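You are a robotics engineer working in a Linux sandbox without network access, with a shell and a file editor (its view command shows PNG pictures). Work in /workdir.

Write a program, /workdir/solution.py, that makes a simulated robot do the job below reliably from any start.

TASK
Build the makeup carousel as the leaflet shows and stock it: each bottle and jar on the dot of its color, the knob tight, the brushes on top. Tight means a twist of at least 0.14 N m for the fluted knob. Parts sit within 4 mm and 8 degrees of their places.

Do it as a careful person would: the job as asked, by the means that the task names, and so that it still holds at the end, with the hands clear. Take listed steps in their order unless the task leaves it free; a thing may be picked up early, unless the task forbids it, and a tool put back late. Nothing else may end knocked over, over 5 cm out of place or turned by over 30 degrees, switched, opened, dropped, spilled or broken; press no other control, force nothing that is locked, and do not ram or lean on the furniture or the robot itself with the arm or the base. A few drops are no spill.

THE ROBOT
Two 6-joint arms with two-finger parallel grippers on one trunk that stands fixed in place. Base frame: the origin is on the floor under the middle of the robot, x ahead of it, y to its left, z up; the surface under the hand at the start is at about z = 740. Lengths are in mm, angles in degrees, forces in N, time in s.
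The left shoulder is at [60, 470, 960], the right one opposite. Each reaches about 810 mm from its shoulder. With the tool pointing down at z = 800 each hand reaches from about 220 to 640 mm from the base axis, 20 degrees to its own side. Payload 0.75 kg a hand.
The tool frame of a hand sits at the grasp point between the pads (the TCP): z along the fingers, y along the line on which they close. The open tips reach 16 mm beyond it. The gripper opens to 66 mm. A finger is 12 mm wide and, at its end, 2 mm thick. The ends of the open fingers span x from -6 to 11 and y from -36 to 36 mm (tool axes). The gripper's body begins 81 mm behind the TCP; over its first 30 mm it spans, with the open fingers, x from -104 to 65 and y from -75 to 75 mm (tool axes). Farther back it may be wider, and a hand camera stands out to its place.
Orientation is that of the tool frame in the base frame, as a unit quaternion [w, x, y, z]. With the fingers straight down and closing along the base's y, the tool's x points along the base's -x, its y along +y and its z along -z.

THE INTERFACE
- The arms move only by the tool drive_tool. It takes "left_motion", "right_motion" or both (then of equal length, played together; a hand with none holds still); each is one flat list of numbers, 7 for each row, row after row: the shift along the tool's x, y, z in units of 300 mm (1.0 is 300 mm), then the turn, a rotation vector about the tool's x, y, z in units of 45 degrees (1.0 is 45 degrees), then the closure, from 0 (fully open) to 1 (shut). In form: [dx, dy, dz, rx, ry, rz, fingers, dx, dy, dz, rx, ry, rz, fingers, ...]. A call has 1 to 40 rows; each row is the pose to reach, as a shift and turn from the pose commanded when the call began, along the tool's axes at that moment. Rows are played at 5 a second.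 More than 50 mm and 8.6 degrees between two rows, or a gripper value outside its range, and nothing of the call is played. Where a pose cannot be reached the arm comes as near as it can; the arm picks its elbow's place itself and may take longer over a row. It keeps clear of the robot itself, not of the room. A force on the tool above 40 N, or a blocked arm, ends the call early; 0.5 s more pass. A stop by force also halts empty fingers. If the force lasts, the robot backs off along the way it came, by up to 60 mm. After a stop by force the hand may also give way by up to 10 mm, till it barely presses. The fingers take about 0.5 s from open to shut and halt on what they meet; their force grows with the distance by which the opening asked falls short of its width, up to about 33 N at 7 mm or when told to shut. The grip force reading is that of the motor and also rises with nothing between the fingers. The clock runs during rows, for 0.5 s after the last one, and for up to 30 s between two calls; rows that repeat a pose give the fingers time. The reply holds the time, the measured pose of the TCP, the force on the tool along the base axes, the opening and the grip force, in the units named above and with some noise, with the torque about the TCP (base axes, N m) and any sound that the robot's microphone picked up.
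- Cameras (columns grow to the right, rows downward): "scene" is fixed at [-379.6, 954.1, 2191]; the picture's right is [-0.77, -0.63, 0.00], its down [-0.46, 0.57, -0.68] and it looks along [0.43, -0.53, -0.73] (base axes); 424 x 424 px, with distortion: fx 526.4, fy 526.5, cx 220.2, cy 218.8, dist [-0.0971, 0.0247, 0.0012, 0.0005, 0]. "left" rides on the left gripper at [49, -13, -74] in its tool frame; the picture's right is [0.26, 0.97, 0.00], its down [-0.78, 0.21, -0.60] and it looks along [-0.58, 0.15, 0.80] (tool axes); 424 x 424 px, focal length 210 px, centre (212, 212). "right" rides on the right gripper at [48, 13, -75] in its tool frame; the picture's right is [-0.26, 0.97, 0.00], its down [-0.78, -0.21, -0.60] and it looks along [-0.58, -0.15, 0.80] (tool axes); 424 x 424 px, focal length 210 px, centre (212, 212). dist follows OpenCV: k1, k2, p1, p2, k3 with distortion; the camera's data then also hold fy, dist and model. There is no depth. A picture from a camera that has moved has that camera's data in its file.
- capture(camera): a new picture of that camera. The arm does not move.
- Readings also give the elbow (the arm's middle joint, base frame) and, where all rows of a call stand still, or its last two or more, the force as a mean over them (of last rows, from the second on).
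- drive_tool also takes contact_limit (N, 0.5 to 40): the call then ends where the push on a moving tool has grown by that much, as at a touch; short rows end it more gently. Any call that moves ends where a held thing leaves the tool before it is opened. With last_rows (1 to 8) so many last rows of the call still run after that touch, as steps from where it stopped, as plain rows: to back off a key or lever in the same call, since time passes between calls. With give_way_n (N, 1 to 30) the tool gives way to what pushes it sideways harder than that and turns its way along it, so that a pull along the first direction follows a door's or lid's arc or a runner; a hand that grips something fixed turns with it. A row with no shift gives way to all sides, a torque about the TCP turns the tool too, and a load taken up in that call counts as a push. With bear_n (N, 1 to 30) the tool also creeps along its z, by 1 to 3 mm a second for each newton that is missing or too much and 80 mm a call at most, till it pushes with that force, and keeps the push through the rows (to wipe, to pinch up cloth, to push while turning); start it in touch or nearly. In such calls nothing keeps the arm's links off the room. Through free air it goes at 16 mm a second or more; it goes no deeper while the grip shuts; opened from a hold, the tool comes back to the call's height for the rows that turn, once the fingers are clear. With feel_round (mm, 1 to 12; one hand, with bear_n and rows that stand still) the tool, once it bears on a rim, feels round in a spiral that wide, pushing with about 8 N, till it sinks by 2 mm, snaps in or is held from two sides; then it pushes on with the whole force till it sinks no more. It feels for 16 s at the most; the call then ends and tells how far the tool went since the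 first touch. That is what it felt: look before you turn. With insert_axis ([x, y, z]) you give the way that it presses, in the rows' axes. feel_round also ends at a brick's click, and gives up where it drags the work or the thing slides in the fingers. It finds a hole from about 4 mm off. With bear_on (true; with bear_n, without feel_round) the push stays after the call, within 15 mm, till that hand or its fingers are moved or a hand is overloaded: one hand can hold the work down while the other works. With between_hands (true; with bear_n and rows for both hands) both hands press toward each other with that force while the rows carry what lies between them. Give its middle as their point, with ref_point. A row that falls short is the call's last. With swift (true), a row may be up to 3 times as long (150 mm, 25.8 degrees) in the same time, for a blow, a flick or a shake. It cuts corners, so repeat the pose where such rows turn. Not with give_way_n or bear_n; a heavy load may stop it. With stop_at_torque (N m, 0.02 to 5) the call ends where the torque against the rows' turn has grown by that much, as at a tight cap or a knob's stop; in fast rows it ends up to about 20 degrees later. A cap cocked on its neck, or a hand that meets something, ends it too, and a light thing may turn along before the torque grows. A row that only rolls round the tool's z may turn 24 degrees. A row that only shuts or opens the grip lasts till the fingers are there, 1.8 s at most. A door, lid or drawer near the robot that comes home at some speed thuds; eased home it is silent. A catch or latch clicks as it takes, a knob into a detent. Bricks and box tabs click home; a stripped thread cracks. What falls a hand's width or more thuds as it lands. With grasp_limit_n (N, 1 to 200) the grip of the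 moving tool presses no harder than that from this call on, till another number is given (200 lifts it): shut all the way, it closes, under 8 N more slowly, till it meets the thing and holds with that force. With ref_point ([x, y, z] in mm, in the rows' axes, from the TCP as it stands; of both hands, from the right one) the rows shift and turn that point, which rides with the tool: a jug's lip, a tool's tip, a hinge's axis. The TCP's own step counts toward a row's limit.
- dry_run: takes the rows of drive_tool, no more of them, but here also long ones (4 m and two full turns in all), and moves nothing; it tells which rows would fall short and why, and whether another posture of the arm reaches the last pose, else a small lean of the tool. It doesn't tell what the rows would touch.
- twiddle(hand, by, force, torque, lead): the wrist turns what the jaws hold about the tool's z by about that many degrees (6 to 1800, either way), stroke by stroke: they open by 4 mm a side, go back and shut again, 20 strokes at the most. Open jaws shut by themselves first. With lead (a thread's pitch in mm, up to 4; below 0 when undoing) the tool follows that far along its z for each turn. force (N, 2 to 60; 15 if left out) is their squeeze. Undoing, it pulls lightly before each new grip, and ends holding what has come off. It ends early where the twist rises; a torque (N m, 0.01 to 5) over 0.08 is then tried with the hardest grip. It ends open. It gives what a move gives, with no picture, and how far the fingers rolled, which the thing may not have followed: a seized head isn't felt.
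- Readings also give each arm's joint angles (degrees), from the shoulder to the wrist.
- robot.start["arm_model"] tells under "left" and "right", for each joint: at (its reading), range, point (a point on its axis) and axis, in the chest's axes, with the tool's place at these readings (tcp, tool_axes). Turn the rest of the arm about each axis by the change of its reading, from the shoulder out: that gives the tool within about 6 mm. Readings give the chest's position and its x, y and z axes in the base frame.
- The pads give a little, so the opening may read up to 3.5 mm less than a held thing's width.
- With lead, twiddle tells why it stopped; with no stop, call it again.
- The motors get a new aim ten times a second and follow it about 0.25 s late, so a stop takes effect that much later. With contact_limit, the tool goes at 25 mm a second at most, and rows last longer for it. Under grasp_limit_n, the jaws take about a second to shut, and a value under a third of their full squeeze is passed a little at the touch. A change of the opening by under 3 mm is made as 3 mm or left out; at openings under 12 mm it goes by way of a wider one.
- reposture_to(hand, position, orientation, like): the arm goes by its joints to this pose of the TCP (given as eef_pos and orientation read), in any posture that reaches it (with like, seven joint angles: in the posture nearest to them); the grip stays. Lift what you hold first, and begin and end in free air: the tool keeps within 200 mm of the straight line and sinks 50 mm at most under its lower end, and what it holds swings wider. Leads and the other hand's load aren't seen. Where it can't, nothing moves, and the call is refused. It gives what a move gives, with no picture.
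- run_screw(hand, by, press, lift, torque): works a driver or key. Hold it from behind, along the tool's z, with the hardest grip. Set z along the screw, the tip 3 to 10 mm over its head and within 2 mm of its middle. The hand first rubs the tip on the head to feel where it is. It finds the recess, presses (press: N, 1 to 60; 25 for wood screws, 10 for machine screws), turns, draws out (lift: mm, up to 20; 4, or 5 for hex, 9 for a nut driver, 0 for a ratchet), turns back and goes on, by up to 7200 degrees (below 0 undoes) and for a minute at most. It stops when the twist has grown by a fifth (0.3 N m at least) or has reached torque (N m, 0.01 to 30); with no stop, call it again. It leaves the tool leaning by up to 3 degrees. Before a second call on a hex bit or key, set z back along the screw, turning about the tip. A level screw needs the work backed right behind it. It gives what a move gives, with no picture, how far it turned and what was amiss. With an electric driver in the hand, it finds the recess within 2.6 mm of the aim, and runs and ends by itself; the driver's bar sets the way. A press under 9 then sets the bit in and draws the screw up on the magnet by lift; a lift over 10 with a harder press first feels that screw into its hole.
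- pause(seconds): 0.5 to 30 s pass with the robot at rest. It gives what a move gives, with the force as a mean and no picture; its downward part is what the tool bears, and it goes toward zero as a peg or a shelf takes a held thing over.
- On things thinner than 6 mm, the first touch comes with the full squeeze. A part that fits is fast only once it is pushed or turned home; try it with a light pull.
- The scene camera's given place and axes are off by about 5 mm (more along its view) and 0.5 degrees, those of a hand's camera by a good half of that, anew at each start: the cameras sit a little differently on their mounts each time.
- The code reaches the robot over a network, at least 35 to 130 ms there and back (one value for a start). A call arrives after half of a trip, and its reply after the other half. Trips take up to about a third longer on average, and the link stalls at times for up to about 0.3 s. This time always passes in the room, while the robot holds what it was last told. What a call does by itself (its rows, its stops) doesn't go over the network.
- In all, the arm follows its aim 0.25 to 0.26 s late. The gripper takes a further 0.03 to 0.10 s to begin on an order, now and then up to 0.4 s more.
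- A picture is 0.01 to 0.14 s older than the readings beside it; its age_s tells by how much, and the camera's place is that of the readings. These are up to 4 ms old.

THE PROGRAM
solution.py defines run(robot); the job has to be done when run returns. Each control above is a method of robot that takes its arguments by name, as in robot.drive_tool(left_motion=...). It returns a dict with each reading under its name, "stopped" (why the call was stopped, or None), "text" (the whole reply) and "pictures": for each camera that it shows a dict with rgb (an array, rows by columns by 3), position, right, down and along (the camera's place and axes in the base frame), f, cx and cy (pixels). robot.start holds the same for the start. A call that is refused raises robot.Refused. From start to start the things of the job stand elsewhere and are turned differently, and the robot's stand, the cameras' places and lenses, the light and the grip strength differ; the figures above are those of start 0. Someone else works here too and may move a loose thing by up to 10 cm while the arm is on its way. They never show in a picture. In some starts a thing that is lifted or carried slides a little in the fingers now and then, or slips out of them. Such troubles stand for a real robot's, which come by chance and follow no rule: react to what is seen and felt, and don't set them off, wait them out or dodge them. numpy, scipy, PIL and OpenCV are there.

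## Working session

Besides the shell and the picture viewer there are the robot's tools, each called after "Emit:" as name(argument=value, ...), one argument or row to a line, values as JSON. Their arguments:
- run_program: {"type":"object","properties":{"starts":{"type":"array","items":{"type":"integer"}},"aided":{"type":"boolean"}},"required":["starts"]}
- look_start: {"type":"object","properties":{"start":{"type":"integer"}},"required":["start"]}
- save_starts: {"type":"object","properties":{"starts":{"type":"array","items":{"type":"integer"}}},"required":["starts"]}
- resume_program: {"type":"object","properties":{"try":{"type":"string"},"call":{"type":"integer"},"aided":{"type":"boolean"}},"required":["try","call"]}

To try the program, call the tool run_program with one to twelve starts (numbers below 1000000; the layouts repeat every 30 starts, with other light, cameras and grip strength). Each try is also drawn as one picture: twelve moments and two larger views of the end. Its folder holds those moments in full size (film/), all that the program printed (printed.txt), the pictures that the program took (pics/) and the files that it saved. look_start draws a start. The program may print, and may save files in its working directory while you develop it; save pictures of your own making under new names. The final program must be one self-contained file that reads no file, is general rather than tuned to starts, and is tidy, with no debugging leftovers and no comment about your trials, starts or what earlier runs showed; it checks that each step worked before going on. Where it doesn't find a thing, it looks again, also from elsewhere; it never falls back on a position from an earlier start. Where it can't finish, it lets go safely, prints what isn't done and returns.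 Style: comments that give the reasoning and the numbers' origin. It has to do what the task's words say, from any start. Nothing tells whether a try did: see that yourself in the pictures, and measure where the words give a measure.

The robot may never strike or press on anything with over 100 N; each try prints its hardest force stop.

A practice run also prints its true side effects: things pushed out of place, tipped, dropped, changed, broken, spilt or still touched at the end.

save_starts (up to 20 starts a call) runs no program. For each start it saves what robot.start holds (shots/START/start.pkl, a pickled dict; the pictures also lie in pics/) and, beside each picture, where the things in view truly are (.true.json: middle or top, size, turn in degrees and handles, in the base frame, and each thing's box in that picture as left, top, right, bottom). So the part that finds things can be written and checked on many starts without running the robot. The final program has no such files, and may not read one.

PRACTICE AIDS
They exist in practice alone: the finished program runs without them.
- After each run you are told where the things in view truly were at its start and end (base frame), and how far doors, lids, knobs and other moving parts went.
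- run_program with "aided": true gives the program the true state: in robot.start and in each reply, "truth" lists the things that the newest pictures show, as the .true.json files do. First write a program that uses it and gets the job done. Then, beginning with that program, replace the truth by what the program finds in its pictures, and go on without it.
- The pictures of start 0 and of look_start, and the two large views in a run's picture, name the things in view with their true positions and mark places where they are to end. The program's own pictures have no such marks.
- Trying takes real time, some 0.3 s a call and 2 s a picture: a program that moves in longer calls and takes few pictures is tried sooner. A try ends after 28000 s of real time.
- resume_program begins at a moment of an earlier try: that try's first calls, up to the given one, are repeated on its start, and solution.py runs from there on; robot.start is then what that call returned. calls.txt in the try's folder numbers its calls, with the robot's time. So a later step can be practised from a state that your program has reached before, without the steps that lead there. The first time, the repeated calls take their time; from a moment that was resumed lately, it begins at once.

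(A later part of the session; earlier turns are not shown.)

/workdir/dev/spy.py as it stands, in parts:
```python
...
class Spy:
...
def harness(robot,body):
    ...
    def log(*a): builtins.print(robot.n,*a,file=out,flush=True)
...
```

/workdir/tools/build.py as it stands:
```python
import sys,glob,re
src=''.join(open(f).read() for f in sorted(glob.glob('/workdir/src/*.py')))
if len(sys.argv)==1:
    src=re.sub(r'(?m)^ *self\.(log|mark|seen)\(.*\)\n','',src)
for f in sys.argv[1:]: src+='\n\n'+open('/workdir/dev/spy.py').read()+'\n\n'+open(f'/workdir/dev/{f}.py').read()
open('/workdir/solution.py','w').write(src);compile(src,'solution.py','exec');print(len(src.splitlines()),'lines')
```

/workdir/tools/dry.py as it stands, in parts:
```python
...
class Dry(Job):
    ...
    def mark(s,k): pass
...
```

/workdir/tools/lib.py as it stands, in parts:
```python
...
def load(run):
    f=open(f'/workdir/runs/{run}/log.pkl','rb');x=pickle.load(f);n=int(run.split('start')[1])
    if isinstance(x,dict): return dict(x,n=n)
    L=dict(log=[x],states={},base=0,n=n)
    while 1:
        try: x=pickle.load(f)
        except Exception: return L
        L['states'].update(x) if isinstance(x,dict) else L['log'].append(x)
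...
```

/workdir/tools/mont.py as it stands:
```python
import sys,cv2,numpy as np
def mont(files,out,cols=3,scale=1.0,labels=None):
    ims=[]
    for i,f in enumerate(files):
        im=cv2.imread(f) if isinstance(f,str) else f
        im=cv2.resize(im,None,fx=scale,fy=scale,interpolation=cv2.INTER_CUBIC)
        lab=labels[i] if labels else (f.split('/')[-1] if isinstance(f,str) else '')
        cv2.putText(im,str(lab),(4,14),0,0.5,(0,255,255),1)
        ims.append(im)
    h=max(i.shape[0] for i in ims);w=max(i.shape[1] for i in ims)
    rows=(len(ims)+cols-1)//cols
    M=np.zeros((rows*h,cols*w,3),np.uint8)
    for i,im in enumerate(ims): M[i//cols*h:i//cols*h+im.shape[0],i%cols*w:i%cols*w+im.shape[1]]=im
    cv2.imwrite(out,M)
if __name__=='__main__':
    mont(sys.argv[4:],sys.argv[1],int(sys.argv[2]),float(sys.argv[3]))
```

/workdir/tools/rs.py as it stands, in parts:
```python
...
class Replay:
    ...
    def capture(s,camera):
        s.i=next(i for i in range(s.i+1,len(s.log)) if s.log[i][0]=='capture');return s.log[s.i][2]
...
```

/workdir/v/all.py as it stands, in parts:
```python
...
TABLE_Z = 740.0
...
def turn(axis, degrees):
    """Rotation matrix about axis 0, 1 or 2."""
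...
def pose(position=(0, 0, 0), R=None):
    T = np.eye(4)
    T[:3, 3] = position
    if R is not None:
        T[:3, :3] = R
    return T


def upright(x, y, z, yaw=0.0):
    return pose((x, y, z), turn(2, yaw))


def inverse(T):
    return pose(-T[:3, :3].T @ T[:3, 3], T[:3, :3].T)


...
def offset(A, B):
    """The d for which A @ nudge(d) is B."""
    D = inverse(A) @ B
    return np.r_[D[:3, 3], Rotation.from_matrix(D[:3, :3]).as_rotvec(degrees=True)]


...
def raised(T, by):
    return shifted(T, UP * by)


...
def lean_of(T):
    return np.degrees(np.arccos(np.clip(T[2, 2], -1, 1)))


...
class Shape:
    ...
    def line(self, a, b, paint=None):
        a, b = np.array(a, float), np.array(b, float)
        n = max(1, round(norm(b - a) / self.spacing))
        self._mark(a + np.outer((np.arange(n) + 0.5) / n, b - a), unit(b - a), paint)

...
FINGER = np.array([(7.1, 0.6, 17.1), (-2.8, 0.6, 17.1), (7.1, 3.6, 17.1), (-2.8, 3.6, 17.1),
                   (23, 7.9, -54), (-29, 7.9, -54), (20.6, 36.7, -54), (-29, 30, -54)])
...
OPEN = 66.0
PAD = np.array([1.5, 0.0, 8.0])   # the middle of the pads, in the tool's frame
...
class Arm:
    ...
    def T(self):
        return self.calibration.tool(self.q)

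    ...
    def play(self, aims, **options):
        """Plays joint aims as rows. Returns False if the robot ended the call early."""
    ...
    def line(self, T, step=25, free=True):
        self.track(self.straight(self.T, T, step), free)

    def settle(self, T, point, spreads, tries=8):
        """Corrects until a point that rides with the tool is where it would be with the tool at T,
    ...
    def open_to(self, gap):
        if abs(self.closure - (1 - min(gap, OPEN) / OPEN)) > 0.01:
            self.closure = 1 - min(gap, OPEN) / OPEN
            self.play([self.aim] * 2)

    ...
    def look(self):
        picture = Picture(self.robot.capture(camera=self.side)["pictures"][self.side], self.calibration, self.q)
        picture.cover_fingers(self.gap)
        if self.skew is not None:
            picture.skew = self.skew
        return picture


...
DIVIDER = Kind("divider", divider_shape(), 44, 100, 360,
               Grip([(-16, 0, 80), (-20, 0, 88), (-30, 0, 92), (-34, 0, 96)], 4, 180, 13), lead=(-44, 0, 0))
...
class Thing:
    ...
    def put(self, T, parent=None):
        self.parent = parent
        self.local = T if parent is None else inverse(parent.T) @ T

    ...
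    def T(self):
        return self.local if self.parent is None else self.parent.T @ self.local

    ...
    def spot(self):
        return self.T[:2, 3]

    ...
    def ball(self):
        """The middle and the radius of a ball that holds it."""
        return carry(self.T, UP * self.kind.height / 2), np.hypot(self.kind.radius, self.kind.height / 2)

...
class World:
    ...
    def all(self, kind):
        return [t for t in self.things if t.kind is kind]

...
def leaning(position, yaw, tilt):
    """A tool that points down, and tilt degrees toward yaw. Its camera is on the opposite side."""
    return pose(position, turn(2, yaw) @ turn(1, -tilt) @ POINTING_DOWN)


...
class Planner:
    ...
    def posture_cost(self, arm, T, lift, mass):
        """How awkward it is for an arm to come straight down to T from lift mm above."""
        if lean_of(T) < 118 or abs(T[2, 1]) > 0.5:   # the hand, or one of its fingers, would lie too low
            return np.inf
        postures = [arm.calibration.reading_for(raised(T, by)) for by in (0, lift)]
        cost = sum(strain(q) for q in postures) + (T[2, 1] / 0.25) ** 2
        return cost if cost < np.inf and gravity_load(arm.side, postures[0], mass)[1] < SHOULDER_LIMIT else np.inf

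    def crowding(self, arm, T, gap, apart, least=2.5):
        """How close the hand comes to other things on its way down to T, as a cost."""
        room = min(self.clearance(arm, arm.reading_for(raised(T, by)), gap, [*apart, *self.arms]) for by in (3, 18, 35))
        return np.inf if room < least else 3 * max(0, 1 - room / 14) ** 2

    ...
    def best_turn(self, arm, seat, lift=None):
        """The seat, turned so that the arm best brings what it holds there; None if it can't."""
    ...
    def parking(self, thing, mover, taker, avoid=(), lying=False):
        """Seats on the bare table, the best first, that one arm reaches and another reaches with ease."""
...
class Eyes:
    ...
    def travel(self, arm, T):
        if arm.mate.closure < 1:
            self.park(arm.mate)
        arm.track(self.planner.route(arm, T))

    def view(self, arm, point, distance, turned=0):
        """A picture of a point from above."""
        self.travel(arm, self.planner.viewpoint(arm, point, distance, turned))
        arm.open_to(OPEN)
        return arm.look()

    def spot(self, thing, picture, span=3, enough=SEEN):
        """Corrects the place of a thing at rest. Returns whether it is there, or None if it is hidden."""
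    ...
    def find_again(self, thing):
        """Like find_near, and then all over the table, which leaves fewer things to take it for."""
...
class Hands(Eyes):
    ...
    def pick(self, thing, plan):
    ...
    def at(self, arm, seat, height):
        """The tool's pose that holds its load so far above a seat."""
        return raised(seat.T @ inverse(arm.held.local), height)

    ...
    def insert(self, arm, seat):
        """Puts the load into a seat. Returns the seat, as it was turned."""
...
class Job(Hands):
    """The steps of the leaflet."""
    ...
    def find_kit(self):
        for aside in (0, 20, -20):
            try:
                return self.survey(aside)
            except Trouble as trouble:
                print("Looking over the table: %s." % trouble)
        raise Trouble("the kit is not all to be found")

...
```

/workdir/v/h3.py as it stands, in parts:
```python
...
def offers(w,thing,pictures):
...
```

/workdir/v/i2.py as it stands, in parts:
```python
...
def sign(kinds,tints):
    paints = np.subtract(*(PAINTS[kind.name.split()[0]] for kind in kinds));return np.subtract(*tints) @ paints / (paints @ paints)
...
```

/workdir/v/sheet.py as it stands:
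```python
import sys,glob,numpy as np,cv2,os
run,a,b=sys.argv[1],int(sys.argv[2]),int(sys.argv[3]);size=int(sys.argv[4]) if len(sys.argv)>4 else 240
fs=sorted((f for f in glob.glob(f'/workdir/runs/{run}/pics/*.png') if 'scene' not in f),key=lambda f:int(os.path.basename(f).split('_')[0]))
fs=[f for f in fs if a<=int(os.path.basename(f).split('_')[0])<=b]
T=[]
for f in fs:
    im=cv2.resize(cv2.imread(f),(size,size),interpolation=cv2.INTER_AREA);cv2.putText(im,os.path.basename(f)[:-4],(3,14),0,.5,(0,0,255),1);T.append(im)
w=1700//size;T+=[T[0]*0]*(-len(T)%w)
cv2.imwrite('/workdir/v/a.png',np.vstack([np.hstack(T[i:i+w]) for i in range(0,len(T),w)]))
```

```bash
cd /workdir; cut -c1-230 runs/057_start4/log.txt; echo; cut -c1-230 runs/057_start8/log.txt
```

```text
49 MARK survey1 80 24 250
49 TEST
52 spot rack [-0.59 -0.27  0.32 -0.01] 0.93 0.37
54 spot rack [ 0.29 -0.01  0.4  -0.01] 0.89 0.31
59 grip 2.9 [-0.23  0.02 -0.32  0.24 -0.28  0.22]
65 SAY Try 1 with the divider: dropped for the test.
66 MARK trouble1 110 25 250
73 spot rack [0.48 0.21 0.19 0.08] 0.82 0.35
73 lean False [array([0., 0., 0., 0., 0., 0.]), array([-0.,  0.,  0.,  0.,  0.,  0.]), array([ 0.,  0.,  0.,  0.,  0., -0.]), array([ 0.,  0.,  0.,  0.,  0., -0.])]
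73 spot rack [-0.01  0.07  0.21 -0.01] 0.92 0.4
75 spot divider [-2.86 -7.21 -0.    3.16] 0.18 0.5
77 spot divider [-3.28 -6.39  0.   -0.17] 0.25 0.5
80 spot divider [-0.22  0.15  0.11 -0.03] 1.0 0.5
81 TRUTH [([473.0, -532.0, 742.0], 90), ([635.0, -408.0, 794.0], 0), ([643.0, -435.0, 794.0], 0), ([650.0, -462.0, 794.0], 0)] MODEL [ 477. -528.  742.] 90
81 MARK found1 136 32 250
81 stow divider right 5.5 [ 631.57 -375.78] 54
83 spot divider [0.26 0.07 1.06 0.01] 1.0 0.5
83 SAY Try 2 with the divider: no free way for the right arm.
84 MARK trouble2 141 33 250
91 spot divider [-0.1   0.14  0.18 -0.02] 1.0 0.5
92 TRUTH [([473.0, -532.0, 742.0], 90), ([635.0, -408.0, 794.0], 0), ([643.0, -435.0, 794.0], 0), ([650.0, -462.0, 794.0], 0)] MODEL [ 477. -529.  742.] 90
92 MARK found2 161 41 250
92 stow divider right 5.5 [ 631.57 -375.78] 54
94 spot divider [0.54 0.09 0.46 0.01] 1.0 0.5
94 SAY Try 3 with the divider: no free way for the right arm.
95 MARK trouble3 164 42 250
102 spot divider [-0.21  0.16  0.09 -0.03] 1.0 0.5
103 TRUTH [([473.0, -532.0, 742.0], 90), ([635.0, -408.0, 794.0], 0), ([643.0, -435.0, 794.0], 0), ([650.0, -462.0, 794.0], 0)] MODEL [ 477. -528.  742.] 90
103 MARK found3 182 49 250
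103 stow divider right 8.5 [ 631.57 -375.78] 54
105 spot divider [0.23 0.07 0.73 0.01] 1.0 0.5
105 SAY Try 4 with the divider: no free way for the right arm.
106 MARK trouble4 187 50 250
107 TRUTH [([473.0, -532.0, 742.0], 90), ([635.0, -408.0, 794.0], 0), ([643.0, -435.0, 794.0], 0), ([650.0, -462.0, 794.0], 0)] MODEL [ 478. -529.  742.] 90
107 MARK tested1 187 50 250
107 TEST
109 spot rack [-1.88  0.08  0.15 -0.01] 0.79 0.19
111 spot rack [ 1.54 -0.57  0.22  0.92] 0.74 0.14
116 grip 3.0 [ 0.6   0.55  0.95  0.07 -0.1  -0.22]
122 SAY Try 1 with the divider: dropped for the test.
123 MARK trouble5 207 51 250
130 spot rack [-0.03  0.37  0.12 -0.82] 0.83 0.4
130 lean False [array([0., 0., 0., 0., 0., 0.]), array([ 0.,  0.,  0.,  0.,  0., -0.]), array([-0.,  0.,  0.,  0.,  0., -0.])]
130 spot rack [-0.   -0.08  0.17 -0.01] 0.93 0.47
133 spot divider [10.34  6.48  0.   -1.69] 0.34 0.5
135 spot divider [ 7.6  -6.92  0.   -4.08] 0.09 0.5
138 spot divider [-0.72  0.07 -0.62 -0.  ] 0.95 0.5
139 TRUTH [([473.0, -532.0, 742.0], 90), ([635.0, -408.0, 794.0], 0), ([643.0, -435.0, 794.0], 0), ([603.0, -608.0, 742.0], 90)] MODEL [ 608. -605.  742.] 90
139 MARK found4 233 57 250
139 stow divider right 8.5 [ 631.21 -376.09] 54
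142 spot divider [-0.31  0.06  0.25  0.01] 1.0 0.5
142 SAY Try 1 with the divider: no free way for the right arm.
143 MARK trouble6 238 57 250
150 spot divider [-0.28  0.14 -0.01 -0.03] 0.99 0.5
150 stow divider right 11.3 [ 631.21 -376.09] 48
153 spot divider [0.22 0.07 0.51 0.01] 1.0 0.5
153 SAY Try 2 with the divider: no free way for the right arm.
154 MARK trouble7 260 64 250
161 spot divider [-0.18  0.15  0.13 -0.04] 1.0 0.5
161 stow divider right 11.5 [ 631.21 -376.09] 54
163 spot divider [0.47 0.07 0.63 0.01] 1.0 0.5
163 SAY Try 3 with the divider: no free way for the right arm.
164 MARK trouble8 283 73 250
164 SAY Try 2 with the divider: the divider would not go into its place.
165 MARK trouble9 284 73 250
166 TRUTH [([473.0, -532.0, 742.0], 90), ([635.0, -408.0, 794.0], 0), ([643.0, -435.0, 794.0], 0), ([603.0, -608.0, 742.0], 90)] MODEL [ 608. -605.  742.] 90
166 MARK tested2 284 73 250
166 SAY [('failed', 4), ('failed', 2)]

49 MARK survey1 82 26 250
49 TEST
52 spot rack [-0.29 -0.62  0.32 -0.06] 0.91 0.36
54 spot rack [-0.2   0.13  0.33  0.01] 0.89 0.31
61 grip 2.7 [-0.2  -0.42 -0.02  0.3  -0.15 -0.02]
67 SAY Try 1 with the divider: dropped for the test.
68 MARK trouble1 113 27 250
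75 spot rack [0.48 0.1  0.21 0.1 ] 0.84 0.4
75 lean False [array([ 0., -0.,  0.,  0.,  0., -0.]), array([-0.,  0.,  0.,  0.,  0.,  0.]), array([ 0., -0.,  0.,  0.,  0.,  0.]), array([0., 0., 0., 0., 0., 0.])]
75 spot rack [0.01 0.06 0.22 0.02] 0.94 0.44
77 spot divider [-3.14 -3.06 -0.    3.7 ] 0.15 0.5
79 spot divider [-6.87 -4.03 -0.   -1.23] 0.37 0.5
82 spot divider [-0.27  0.14  0.16 -0.02] 1.0 0.5
83 TRUTH [([523.0, -519.0, 742.0], 90), ([638.0, -354.0, 794.0], 0), ([640.0, -382.0, 794.0], 0), ([642.0, -410.0, 794.0], 0)] MODEL [ 530. -517.  742.] 90
83 MARK found1 139 34 250
83 stow teal jar right 0.0 [ 430. -370.] 0
86 spot teal jar [-0.03 -0.4   0.02 -0.02] 0.84 0.64
88 spot teal jar [ 0.13  0.    0.14 -0.  ] 0.96 0.68
96 grip 39.5 [-0.08 -0.22 -0.92 -0.54  0.25  0.01]
99 held right [-0.08  0.01 -0.7   0.4   0.21 -0.  ] 0.97 0.49
101 lowered -2 [ 1.02 -0.05  0.2   0.02 -0.17  0.4 ] [1.8, 0.7, 7.7]
104 SAY Try 2 with the divider: there was no way to move the divider.
105 MARK trouble2 165 36 250
113 spot divider [-0.21  0.13  0.13 -0.02] 1.0 0.5
114 TRUTH [([523.0, -519.0, 742.0], 90), ([638.0, -354.0, 794.0], 0), ([640.0, -382.0, 794.0], 0), ([642.0, -410.0, 794.0], 0)] MODEL [ 530. -516.  742.] 90
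114 MARK found2 183 41 250
114 stow teal jar right 0.0 [ 430. -370.] 0
117 spot teal jar [-0.35  0.03 -0.01  0.03] 0.83 0.65
119 spot teal jar [0.27 0.22 0.08 0.02] 0.93 0.68
123 grip 39.5 [ 0.35 -0.64 -0.31  0.3  -0.12 -0.4 ]
125 held right [ 0.1  -0.03 -0.45 -0.14  0.59  0.01] 0.98 0.48
127 lowered -2 [-1.49  2.53  0.44  0.35  0.38  0.05] [-3.1, 0.0, 12.0]
130 SAY Try 3 with the divider: there was no way to move the divider.
131 MARK trouble3 206 43 250
139 spot divider [-0.25  0.14  0.17 -0.03] 1.0 0.5
140 TRUTH [([523.0, -519.0, 742.0], 90), ([638.0, -354.0, 794.0], 0), ([640.0, -382.0, 794.0], 0), ([642.0, -410.0, 794.0], 0)] MODEL [ 530. -517.  742.] 90
140 MARK found3 224 48 250
140 stow teal jar right 0.0 [ 430. -370.] 0
143 spot teal jar [-0.06  0.09 -0.01  0.02] 0.83 0.64
145 spot teal jar [0.15 0.02 0.07 0.  ] 0.93 0.68
149 grip 39.5 [ 0.27 -0.1  -0.91  0.26 -0.02 -0.23]
151 held right [ 0.09 -0.05 -0.39 -0.14  0.5   0.  ] 0.98 0.49
153 lowered -2 [ 0.91  2.41  0.38  0.48 -0.22 -0.19] [3.7, 1.5, 11.7]
156 SAY Try 4 with the divider: there was no way to move the divider.
157 MARK trouble4 248 49 250
158 TRUTH [([523.0, -519.0, 742.0], 90), ([638.0, -354.0, 794.0], 0), ([640.0, -382.0, 794.0], 0), ([642.0, -410.0, 794.0], 0)] MODEL [ 530. -517.  742.] 90
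158 MARK tested1 248 49 250
158 TEST
161 spot rack [-1.45 -0.34  0.13  0.14] 0.8 0.19
163 spot rack [ 1.13 -0.3   0.18  1.01] 0.71 0.15
168 grip 2.7 [ 0.36 -0.19 -0.14 -0.47  0.3   0.33]
175 SAY Try 1 with the divider: dropped for the test.
176 MARK trouble5 270 50 250
184 spot rack [ 0.52  0.91  0.17 -1.06] 0.83 0.45
184 lean False [array([0., 0., 0., 0., 0., 0.]), array([0., 0., 0., 0., 0., 0.]), array([0., 0., 0., 0., 0., 0.])]
184 spot rack [ 0.03 -0.14  0.23 -0.05] 0.95 0.53
187 spot divider [ 0.2   7.35 -0.   -0.2 ] 0.05 0.61
189 spot divider [-8.84  6.76  0.    5.32] 0.24 0.5
192 spot divider [-0.22  0.14  0.09 -0.03] 1.0 0.5
193 TRUTH [([523.0, -519.0, 742.0], 90), ([638.0, -354.0, 794.0], 0), ([640.0, -382.0, 794.0], 0), ([385.0, -472.0, 742.0], 90)] MODEL [ 392. -470.  742.] 90
193 MARK found4 296 57 250
193 stow divider right 6.4 [ 649.93 -405.95] 54
195 spot divider [ 0.27  0.02  1.51 -0.  ] 1.0 0.5
198 spot divider [-0.21  0.02 -1.51  0.03] 0.97 0.44
204 grip 0.0 [-0.74  3.5  -0.52 -0.02 -0.45 -0.38]
205 SAY Try 2 with the divider: the fingers missed the divider.
206 MARK trouble6 307 57 250
214 spot divider [-0.21  0.14  0.16 -0.03] 1.0 0.5
215 TRUTH [([523.0, -519.0, 742.0], 90), ([638.0, -354.0, 794.0], 0), ([640.0, -382.0, 794.0], 0), ([370.0, -445.0, 742.0], 90)] MODEL [ 378. -443.  742.] 90
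215 MARK found5 323 62 250
215 stow divider right 6.4 [ 649.93 -405.95] 54
217 spot divider [ 0.17 -0.01  1.26 -0.  ] 0.99 0.5
220 spot divider [-0.26 -0.01 -1.44  0.02] 0.97 0.45
228 grip 0.0 [-1.33 -0.61 -0.59 -0.33 -0.03  0.12]
229 SAY Try 3 with the divider: the fingers missed the divider.
230 MARK trouble7 334 62 250
238 spot divider [-0.21  0.1  -0.08 -0.02] 0.99 0.5
239 TRUTH [([523.0, -519.0, 742.0], 90), ([638.0, -354.0, 794.0], 0), ([640.0, -382.0, 794.0], 0), ([353.0, -424.0, 742.0], 90)] MODEL [ 360. -422.  742.] 90
239 MARK found6 355 70 250
239 stow divider right 9.0 [ 649.93 -405.95] 61
242 spot divider [ 0.6  -0.   -0.15  0.01] 0.87 0.5
244 spot divider [-0.61  0.01  0.69 -0.  ] 0.97 0.41
249 grip 0.0 [-1.3   3.72 -0.38  0.16  0.11 -0.46]
250 SAY Try 4 with the divider: the fingers missed the divider.
251 MARK trouble8 365 70 250
252 TRUTH [([523.0, -519.0, 742.0], 90), ([638.0, -354.0, 794.0], 0), ([640.0, -382.0, 794.0], 0), ([332.0, -404.0, 742.0], 90)] MODEL [ 360. -422.  742.] 90
252 MARK tested2 365 70 250
252 SAY [('failed', 4), ('failed', 4)]
```

```bash
cd /workdir; python3 v/sheet.py 057_start8 192 252 330; python3 - <<'E'
import sys;sys.path.insert(0,'/workdir/tools')
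from lib import *
L=load('057_start8')
for i in list(range(199,206))+list(range(224,230)):
    n,kw,r=L['log'][i];print(i,n,len(kw.get('right_motion',[]))//7,r['right_eef_pos'],r['right_force'],r['right_finger_gap'],r['right_grip_force'],r['stopped'])
E
```

```text
199 drive_tool 3 [427.3, -500.5, 759.7] [2.2, -0.1, 3.4] 66.1 0.0 None
200 drive_tool 3 [426.3, -501.6, 756.9] [3.3, -0.1, 4.8] 66.1 0.1 None
201 drive_tool 2 [426.4, -501.7, 756.7] [2.5, -0.2, 2.5] 65.7 0.1 None
202 drive_tool 2 [426.4, -503.5, 756.8] [-1.7, 0.8, 1.3] 66.1 0.0 None
203 drive_tool 4 [426.7, -503.7, 756.7] [-5.8, 0.3, 10.8] 65.7 0.1 None
204 drive_tool 2 [429.4, -501.1, 756.8] [-8.5, 2.5, 9.5] 0.0 26.2 None
205 drive_tool 2 [424.4, -515.5, 756.6] [-9.4, -2.8, 14.1] 65.0 0.1 None
224 drive_tool 2 [418.4, -466.8, 757.1] [-0.9, -0.1, 0.7] 65.7 0.0 None
225 drive_tool 2 [418.5, -466.8, 757.1] [-1.2, 0.4, 1.3] 65.7 0.0 None
226 drive_tool 2 [418.4, -469.4, 757.3] [0.5, -0.8, 0.7] 65.7 0.0 None
227 drive_tool 4 [419.1, -469.1, 756.7] [-8.1, -0.4, 8.9] 66.1 0.1 None
228 drive_tool 2 [419.7, -469.1, 756.7] [-9.9, -0.8, 8.1] 0.0 25.7 None
229 drive_tool 2 [423.2, -458.3, 757.1] [-4.3, 4.1, 7.5] 65.4 0.1 None
```

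View /workdir/v/a.png

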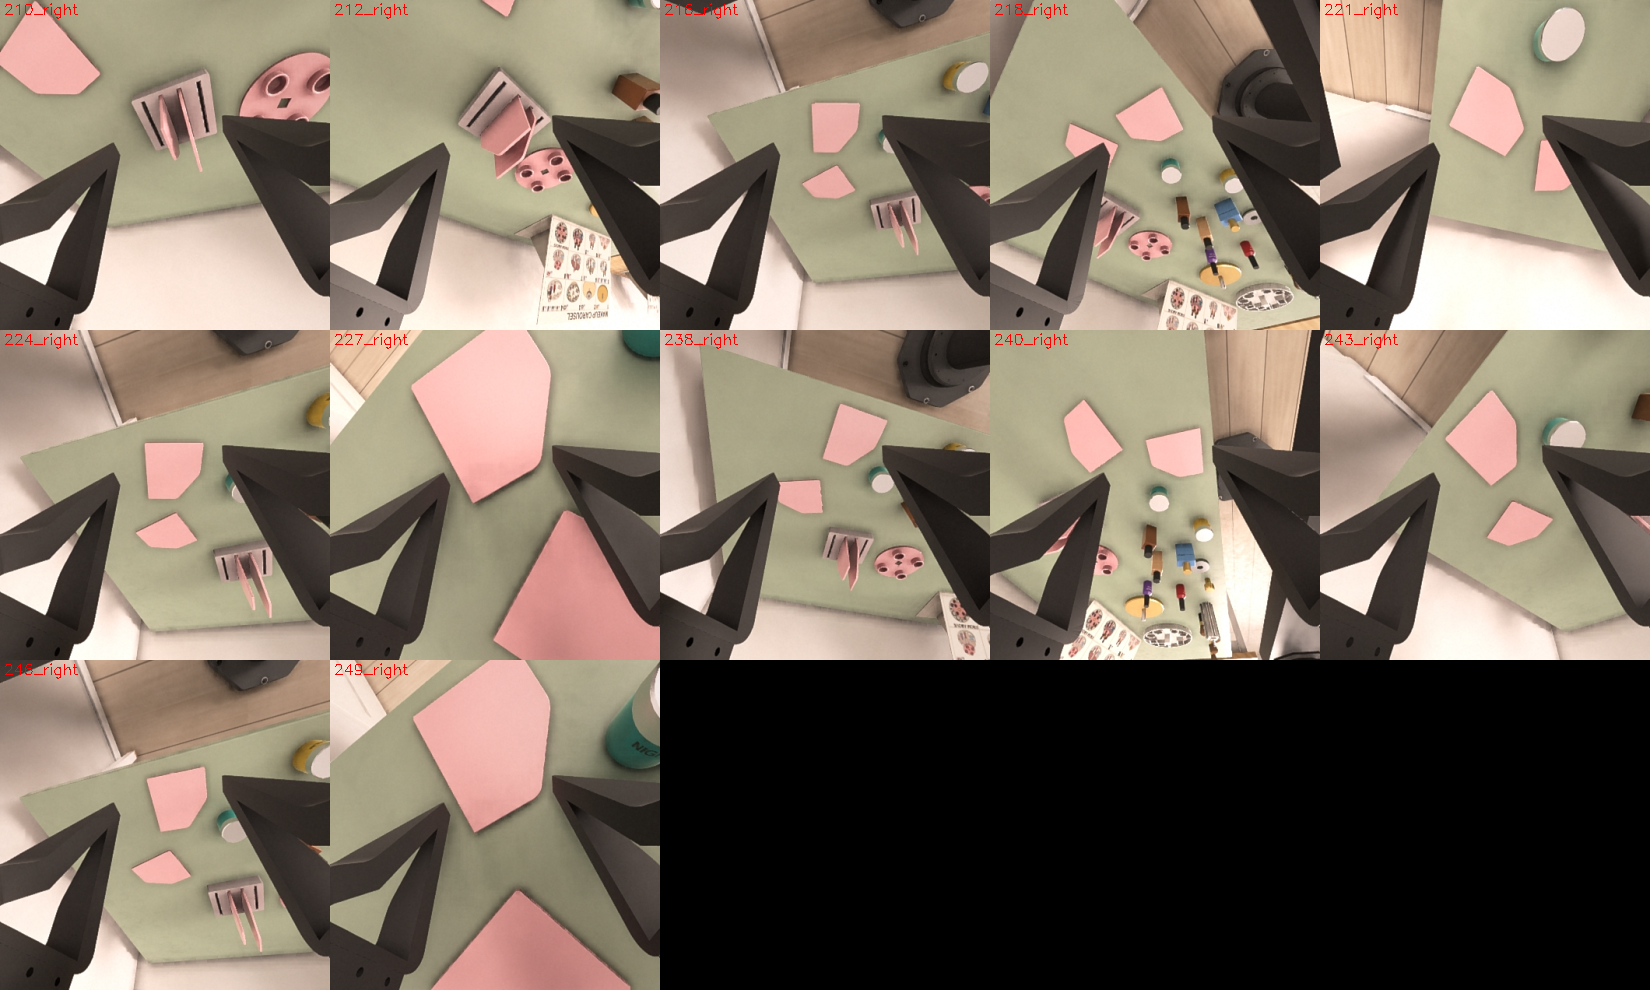

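```bash
cd /workdir; cat > dev/flat2.py <<'E'
def tell(job,robot,thing):
    r=robot.capture(camera='scene')
    job.log('TRUTH',[(t['centre'],t.get('tilt')) for t in r.get('truth') or [] if t['name']=='divider' and t.get('tilt')],'MODEL',thing.ball[0].round(),round(lean_of(thing.T)))
def drop(job,thing,way):
    P=job.planner;arm=job.arms[1]
    seats=P.parking(thing,arm,arm,lying=True)
    plan,seat=next((p,s) for s in seats for p in [P.plan(thing,s)] if p and p.arm is arm)
    job.pick(thing,plan);seat=P.best_turn(arm,seat)
    seat=seat._replace(local=seat.T@pose((0,-way*40,0)))
    job.travel(arm,job.at(arm,seat,25));arm.line(seat.T@pose((0,0,8),turn(0,-way*18))@inverse(thing.local),10)
    arm.open_to(OPEN);arm.held=None
    arm.line(raised(arm.T,60),20);thing.put(upright(*thing.spot,TABLE_Z));job.find_again(thing)
def run(robot):
    def body(robot):
        job=Job(robot);job.find_kit();job.mark('survey');w=job.world;P=job.planner;arm=job.arms[1]
        thing=w.all(DIVIDER)[0];drop(job,thing,1);job.mark('found');home=thing.ball[0].copy()
        for tilt,sb,force in ((90,85,6),(90,85,15),(90,85,200),(100,85,12),(75,85,6),(75,85,15),(59,85,6),(45,85,6),(90,85,3)):
            down=-np.sign(thing.T[2,1]);at=np.array([-44,171.9])+sb*np.array([.307,-.952])
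            between=pose((at[0],2*down,at[1]),turn(1,-17.9));offers=[]
            for way in (1,-1):
                corner=FINGER[int(way>0)]*(1,0,1) if tilt<90 else np.array([2.15-4.95*way*(tilt==90)+4.95*way*(tilt>90),0,17.1])
                if tilt==90: corner=np.array([2.15,0,17.1])
                if tilt>90: between=between@pose((0,0,-2.5))
                g=between@leaning((0,0,0),90*(down+1-way),tilt*way)@pose(-corner)
                offers.append((P.posture_cost(arm,thing.T@g,100,.05)+P.crowding(arm,thing.T@g,66,[thing]),way,g))
            cost,way,g=min(offers,key=lambda o:o[0]);job.log('TEST',tilt,sb,force,way,cost)
            if cost==np.inf: continue
            try:
                job.travel(arm,raised(thing.T@g,70));arm.open_to(OPEN);job.spot(thing,arm.look(),8)
                arm.line(raised(thing.T@g,20),15);job.spot(thing,arm.look(),5);T=thing.T@g
                arm.line(raised(T,1),8);arm.settle(raised(T,1),PAD,(1.2,1.2,1.3,2,2,2),4);arm.line(raised(arm.T,-3.5),4,free=False)
                job.log('miss',offset(T,arm.T),arm.reply['right_force'])
                arm.closure=1.0;arm.play([arm.aim]*8,grasp_limit_n=force);job.log('gap',arm.gap,arm.reply['right_grip_force']);arm.look()
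                if arm.gap>40:
                    for up in (12,40,110):
                        arm.line(raised(T,up),8,free=False);job.log('lifted',up,arm.gap);arm.look();tell(job,robot,thing)
                    arm.line(raised(T,2),8,free=False)
                arm.open_to(OPEN);arm.line(raised(arm.T,50),15)
            except Trouble as e: job.log('trouble',e);arm.open_to(OPEN)
            if not job.spot(thing,job.view(arm,thing.ball[0],250),10,.8): job.find_again(thing)
            tell(job,robot,thing)
    harness(robot,body)
E
python3 tools/build.py flat2
```

```text
2894 lines
```

Emit:
run_program(
  starts=[4],
  aided=true,
)

```text
start 4: the program ran to its end; ended at 596 s after 294 calls; force stops 0; side effects: none; picture: runs/058_start4/film.png
truly, at the start (base frame, mm): carousel foot middle [497.0, -5.0, 766.0], turned -97.0 degrees; glide ring middle [313.0, -165.0, 746.0], turned 72.0 degrees; big turntable middle [513.0, 223.0, 759.0], turned 96.0 degrees; nail lacquer middle [420.0, -165.0, 777.0], turned -10.0 degrees; nail lacquer middle [413.0, -414.0, 777.0], turned -49.0 degrees; balm jar middle [323.0, 79.0, 760.0], turned 25.0 degrees; balm jar middle [310.0, -345.0, 760.0], turned -120.0 degrees; foundation bottle middle [533.0, -133.0, 781.0], turned -96.0 degrees; perfume bottle middle [444.0, -296.0, 779.0], turned -148.0 degrees; grooved column middle [322.0, 181.0, 801.0], turned -135.0 degrees; divider middle [628.0, -381.0, 794.0], turned 16.0 degrees; divider middle [635.0, -408.0, 794.0], turned -164.0 degrees; divider middle [643.0, -435.0, 794.0], turned 16.0 degrees; divider middle [650.0, -462.0, 794.0], turned -164.0 degrees; top deck middle [659.0, -221.0, 750.0], turned -66.0 degrees; kabuki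 brush middle [437.0, 391.0, 775.0], turned 69.0 degrees
truly, at the end (base frame, mm): carousel foot middle [497.0, -5.0, 766.0], turned -97.0 degrees; big turntable middle [513.0, 223.0, 759.0], turned 96.0 degrees; nail lacquer middle [420.0, -165.0, 777.0], turned -10.0 degrees; nail lacquer middle [413.0, -414.0, 777.0], turned -49.0 degrees; balm jar middle [323.0, 79.0, 760.0], turned 25.0 degrees; balm jar middle [310.0, -345.0, 760.0], turned -120.0 degrees; foundation bottle middle [289.0, -481.0, 781.0], turned -112.0 degrees; foundation bottle middle [533.0, -133.0, 781.0], turned -96.0 degrees; perfume bottle middle [444.0, -296.0, 779.0], turned -148.0 degrees; grooved column middle [322.0, 181.0, 801.0], turned -135.0 degrees; divider middle [606.0, -658.0, 742.0], turned -13.0 degrees; divider middle [635.0, -408.0, 794.0], turned -164.0 degrees; divider middle [643.0, -435.0, 794.0], turned 16.0 degrees; divider middle [650.0, -462.0, 794.0], turned -164.0 degrees; top deck middle [659.0, -221.0, 750.0], turned -66.0 degrees; kabuki brush middle [437.0, 391.0, 775.0], turned 69.0 degrees
```

```bash
cd /workdir; grep -v "spot " runs/058_start4/log.txt | cut -c1-200
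```

```text
49 MARK survey1 75 24 250
60 grip 2.9 [-0.    0.6  -0.82  0.21  0.32  0.31]
72 MARK found1 118 30 250
72 TEST 90 85 6 -1 0.01547404482230429
79 miss [-1.58  0.87 -0.52 -0.05 -0.4  -0.09] [-6.1, 1.2, 9.5]
80 gap 59.3 6.3
82 lifted 12 59.1
84 TRUTH [([490.0, -548.0, 750.0], 83)] MODEL [ 496. -545.  742.] 90
85 lifted 40 58.8
87 TRUTH [([488.0, -550.0, 767.0], 66)] MODEL [ 496. -545.  742.] 90
89 trouble the right arm was stopped
100 TRUTH [([473.0, -552.0, 742.0], 90)] MODEL [ 477. -547.  742.] 90
100 TEST 90 85 15 -1 0.015464292022939766
107 miss [-2.71 -0.1  -0.39  0.1  -0.49 -0.33] [-3.8, 0.5, 8.2]
108 gap 59.7 14.7
110 lifted 12 59.5
112 TRUTH [([471.0, -552.0, 749.0], 83)] MODEL [ 478. -549.  742.] 90
113 lifted 40 58.8
115 TRUTH [([470.0, -553.0, 767.0], 66)] MODEL [ 478. -549.  742.] 90
117 trouble the right arm was stopped
128 TRUTH [([470.0, -534.0, 742.0], 90)] MODEL [ 474. -530.  742.] 90
128 TEST 90 85 200 -1 0.015511810120577826
134 miss [-1.09 -0.07 -0.29  0.   -0.54  0.24] [-2.4, 0.7, 13.4]
135 gap 0.0 19.5
148 TRUTH [([497.0, -560.0, 742.0], 90)] MODEL [ 501. -556.  742.] 90
148 TEST 100 85 12 -1 0.015482964665036483
155 miss [-1.    0.04 -0.79  0.3  -0.21 -0.72] [-3.9, -0.5, 10.1]
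156 gap 58.8 12.7
158 lifted 12 58.8
160 TRUTH [([494.0, -561.0, 752.0], 90)] MODEL [ 501. -556.  742.] 90
161 lifted 40 58.8
163 TRUTH [([496.0, -560.0, 780.0], 89)] MODEL [ 501. -556.  742.] 90
164 lifted 110 58.8
166 TRUTH [([495.0, -561.0, 849.0], 89)] MODEL [ 501. -556.  742.] 90
173 TRUTH [([495.0, -560.0, 742.0], 90)] MODEL [ 499. -556.  742.] 90
173 TEST 75 85 6 -1 0.1221777204522195
181 miss [-0.58  0.67 -0.9   0.3  -0.23 -0.2 ] [-6.5, 1.6, 14.1]
182 gap 0.0 8.2
196 TRUTH [([528.0, -584.0, 742.0], 90)] MODEL [ 532. -580.  742.] 90
196 TEST 75 85 15 -1 0.01662771456940888
204 miss [-0.2   0.76 -1.06 -0.03  0.21  0.35] [-6.1, 2.0, 13.8]
205 gap 0.0 19.3
219 TRUTH [([557.0, -610.0, 742.0], 90)] MODEL [ 561. -606.  742.] 90
219 TEST 59 85 6 -1 0.043375442982372545
229 miss [-0.79  1.65 -1.87  0.04  0.7   0.31] [-11.9, 0.6, 10.5]
230 gap 0.0 19.5
245 TRUTH [([585.0, -629.0, 742.0], 90)] MODEL [ 590. -624.  742.] 90
245 TEST 45 85 6 -1 0.7448040306092735
255 miss [-2.43  1.82 -1.68 -0.13  1.41  0.18] [-14.6, 1.3, 12.7]
256 gap 0.0 16.7
270 TRUTH [([608.0, -656.0, 742.0], 90)] MODEL [ 612. -652.  742.] 90
270 TEST 90 85 3 1 0.03344852222817222
282 miss [ 0.72 -1.18 -1.49 -0.08 -0.22 -0.14] [5.6, -1.5, 9.7]
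283 gap 57.7 3.0
285 lifted 12 57.5
287 TRUTH [([605.0, -658.0, 747.0], 86)] MODEL [ 613. -648.  742.] 90
289 trouble the right arm was stopped
294 TRUTH [([606.0, -658.0, 742.0], 90)] MODEL [ 612. -654.  742.] 90
```

```bash
cd /workdir; cat src/e_kin.py | sed -n 1,90p; sed -n 1,50p src/f_cal.py
```

```text
# ---------------------------------------------------------------------------- kinematics

# Link sizes as robot.start["arm_model"] gives them. Joints are counted as on the right arm;
# the left one's waist and rolls run the other way.
SHOULDER = {"left": np.array([60.0, 470.0, 960.0]), "right": np.array([60.0, -470.0, 960.0])}
MIRROR = {"left": -1, "right": 1}
UPPER_ARM, FOREARM, HAND = np.array([59.55, 0.0, 300.0]), 300.0, 199.8
CRANK = np.degrees(np.arctan2(UPPER_ARM[0], UPPER_ARM[2]))
POINTING_DOWN = np.diag([-1.0, 1.0, -1.0])


def chain(side, q):
    """The tool's pose for six joint angles, and a point and the axis of each joint."""
    waist = turn(2, q[0])
    upper = waist @ turn(1, q[1])
    fore = upper @ turn(1, q[2])
    rolled = fore @ turn(2, q[3])
    R = rolled @ turn(1, q[4]) @ turn(2, q[5])
    shoulder = SHOULDER[side]
    elbow = shoulder + upper @ UPPER_ARM
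    wrist = elbow + fore[:, 2] * FOREARM
    return (pose(wrist + R[:, 2] * HAND, R), np.array([shoulder, shoulder, elbow, wrist, wrist, wrist]),
            np.array([UP, waist[:, 1], waist[:, 1], fore[:, 2], rolled[:, 1], R[:, 2]]))


def jacobian(side, q):
    """Shift and turn of the tool, in its own axes, for a degree of each joint."""
    T, points, axes = chain(side, q)
    R = T[:3, :3]
    return np.hstack([np.radians(np.cross(axes, T[:3, 3] - points)) @ R, axes @ R]).T


def solve_joints(side, T):
    """Joint angles (elbow up, wrist bent forward) for a tool pose, or None beyond the reach."""
    wrist = T[:3, 3] - T[:3, 2] * HAND - SHOULDER[side]
    upper = norm(UPPER_ARM)
    cosine = (wrist @ wrist - upper ** 2 - FOREARM ** 2) / (2 * upper * FOREARM)
    if abs(cosine) > 1:
        return None
    bend = np.arccos(cosine)
    rise = np.arctan2(norm(wrist[:2]), wrist[2]) - np.arctan2(FOREARM * np.sin(bend), upper + FOREARM * cosine)
    q = [heading(wrist), np.degrees(rise) - CRANK, np.degrees(bend) + CRANK]
    M = (turn(2, q[0]) @ turn(1, q[1] + q[2])).T @ T[:3, :3]
    return np.array(q + [heading(M[:2, 2]), lean_of(M), heading((-M[2, 0], M[2, 1]))])


def strain(q):
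    """How awkward a posture is: 0 well inside the joints' ranges, infinite outside them."""
    if q is None:
        return np.inf
    # The limits keep some degrees for corrections, and keep off the straight elbow and wrist.
    room = np.minimum(q - (-100, -95, 27, -100, 8, -160), (130, 69.2, 165, 100, 120, 160) - q)
    return np.inf if room.min() < 0 else float((np.clip(1 - room / (10, 11, 30, 60, 30, 30), 0, 1) ** 2).sum())


def read_joints(side, reply):
    """Joint angles from a reply: those given to 0.1 degrees, sharpened by the tool's pose."""
    s = MIRROR[side]
    q = np.array(reply[side + "_joint angles"])[[0, 1, 3, 4, 5, 6]] * (s, 1, 1, s, 1, s)
    w, x, y, z = reply[side + "_orientation"]
    T = pose(reply[side + "_eef_pos"], Rotation.from_quat([x, y, z, w]).as_matrix())
    weight = 1 / np.array([0.1, 0.1, 0.1, 0.06, 0.06, 0.06])
    A = np.vstack([jacobian(side, q) * weight[:, None], np.eye(6) / 0.04])
    b = np.r_[offset(chain(side, q)[0], T) * weight, np.zeros(6)]
    return q + np.linalg.lstsq(A, b, rcond=None)[0]


def gravity_load(side, q, mass=0.0):
    """Rough torque (N m) of the links' weight, and of a held mass (kg), on each joint."""
    T, points, axes = chain(side, q)
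    weights = [(1, 0.8, 0.35 * points[1] + 0.65 * points[2]), (2, 0.75, (points[2] + points[3]) / 2),
               (5, 0.8, carry(T, (-10, 0, -110))), (5, mass, T[:3, 3])]
    torque = np.zeros(6)
    for last, kilos, centre in weights:
        arm = centre - points[:last + 1]
        torque[:last + 1] += kilos * 9.81e-3 * (arm[:, 0] * axes[:last + 1, 1] - arm[:, 1] * axes[:last + 1, 0])
    return torque


def camera_mount(side):
    """A hand camera's nominal pose in the tool's frame."""
    s = MIRROR[side]
    along, right = unit((-0.5765, -0.1526 * s, 0.8027)), unit((-0.2555 * s, 0.9668, 0))
    right = unit(right - along * (right @ along))
    return pose((48.22, 12.78 * s, -74.5), np.stack([right, np.cross(along, right), along], 1))


# --------------------------------------------------------------------------- calibration

class Calibration:
    """How an arm truly lies, given its readings.

    The values are six joint offsets, six flex rates (degrees per N m of weight) and the camera's
    displacement on its mount. Their spreads follow from the stated errors: some degrees at the
    fingertips, and a good half of 5 mm and 0.5 degrees for the mount.
    """
    SPREAD = np.array([1.5, 0.7, 1.0, 3.0, 1.5, 1.5, 1e-3, 0.04, 0.2, 0.3, 0.3, 1e-3, 4, 3, 5, 0.3, 0.3, 0.3])

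    def __init__(self, side):
        self.side = side
        self.values = np.zeros(18)
        self.sag = 0.0   # how much lower the hand lies near the table than the values have it

    def true_joints(self, q):
        return q + self.values[:6] + self.values[6:12] * gravity_load(self.side, q)

    def tool(self, q):
        return raised(chain(self.side, self.true_joints(q))[0], -self.sag)

    def mount(self):
        return nudge(self.values[12:]) @ camera_mount(self.side)

    def reading_for(self, T):
        """The joint readings at which the tool truly lies at T, or None."""
        q = solve_joints(self.side, raised(T, self.sag))
        if q is None:
            return None
        rough = q - self.values[:6]
        return rough - self.values[6:12] * gravity_load(self.side, rough)

    def sensitivity(self, q):
        """The camera's nudge, in the tool's frame, for a unit of each value."""
        J = jacobian(self.side, self.true_joints(q))
        return np.hstack([J, J * gravity_load(self.side, q), np.eye(6)])


# What a camera saw: the arm's calibration and joint readings, a key for the part (None for the
# arm's own fingers), and the part's fit in the camera's frame.
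Sighting = collections.namedtuple("Sighting", "calibration q key fit")
ON_TABLE = (300, 300, 0.4, 0.2, 0.2, 60)   # spreads of a part that stands on the table


def adjust(sightings, places):
    """Solves for the arms' calibrations and the places of the parts (a dict of poses) together."""
    owners = list(dict.fromkeys(s.calibration for s in sightings))
    column = {c: 18 * i for i, c in enumerate(owners)}
```

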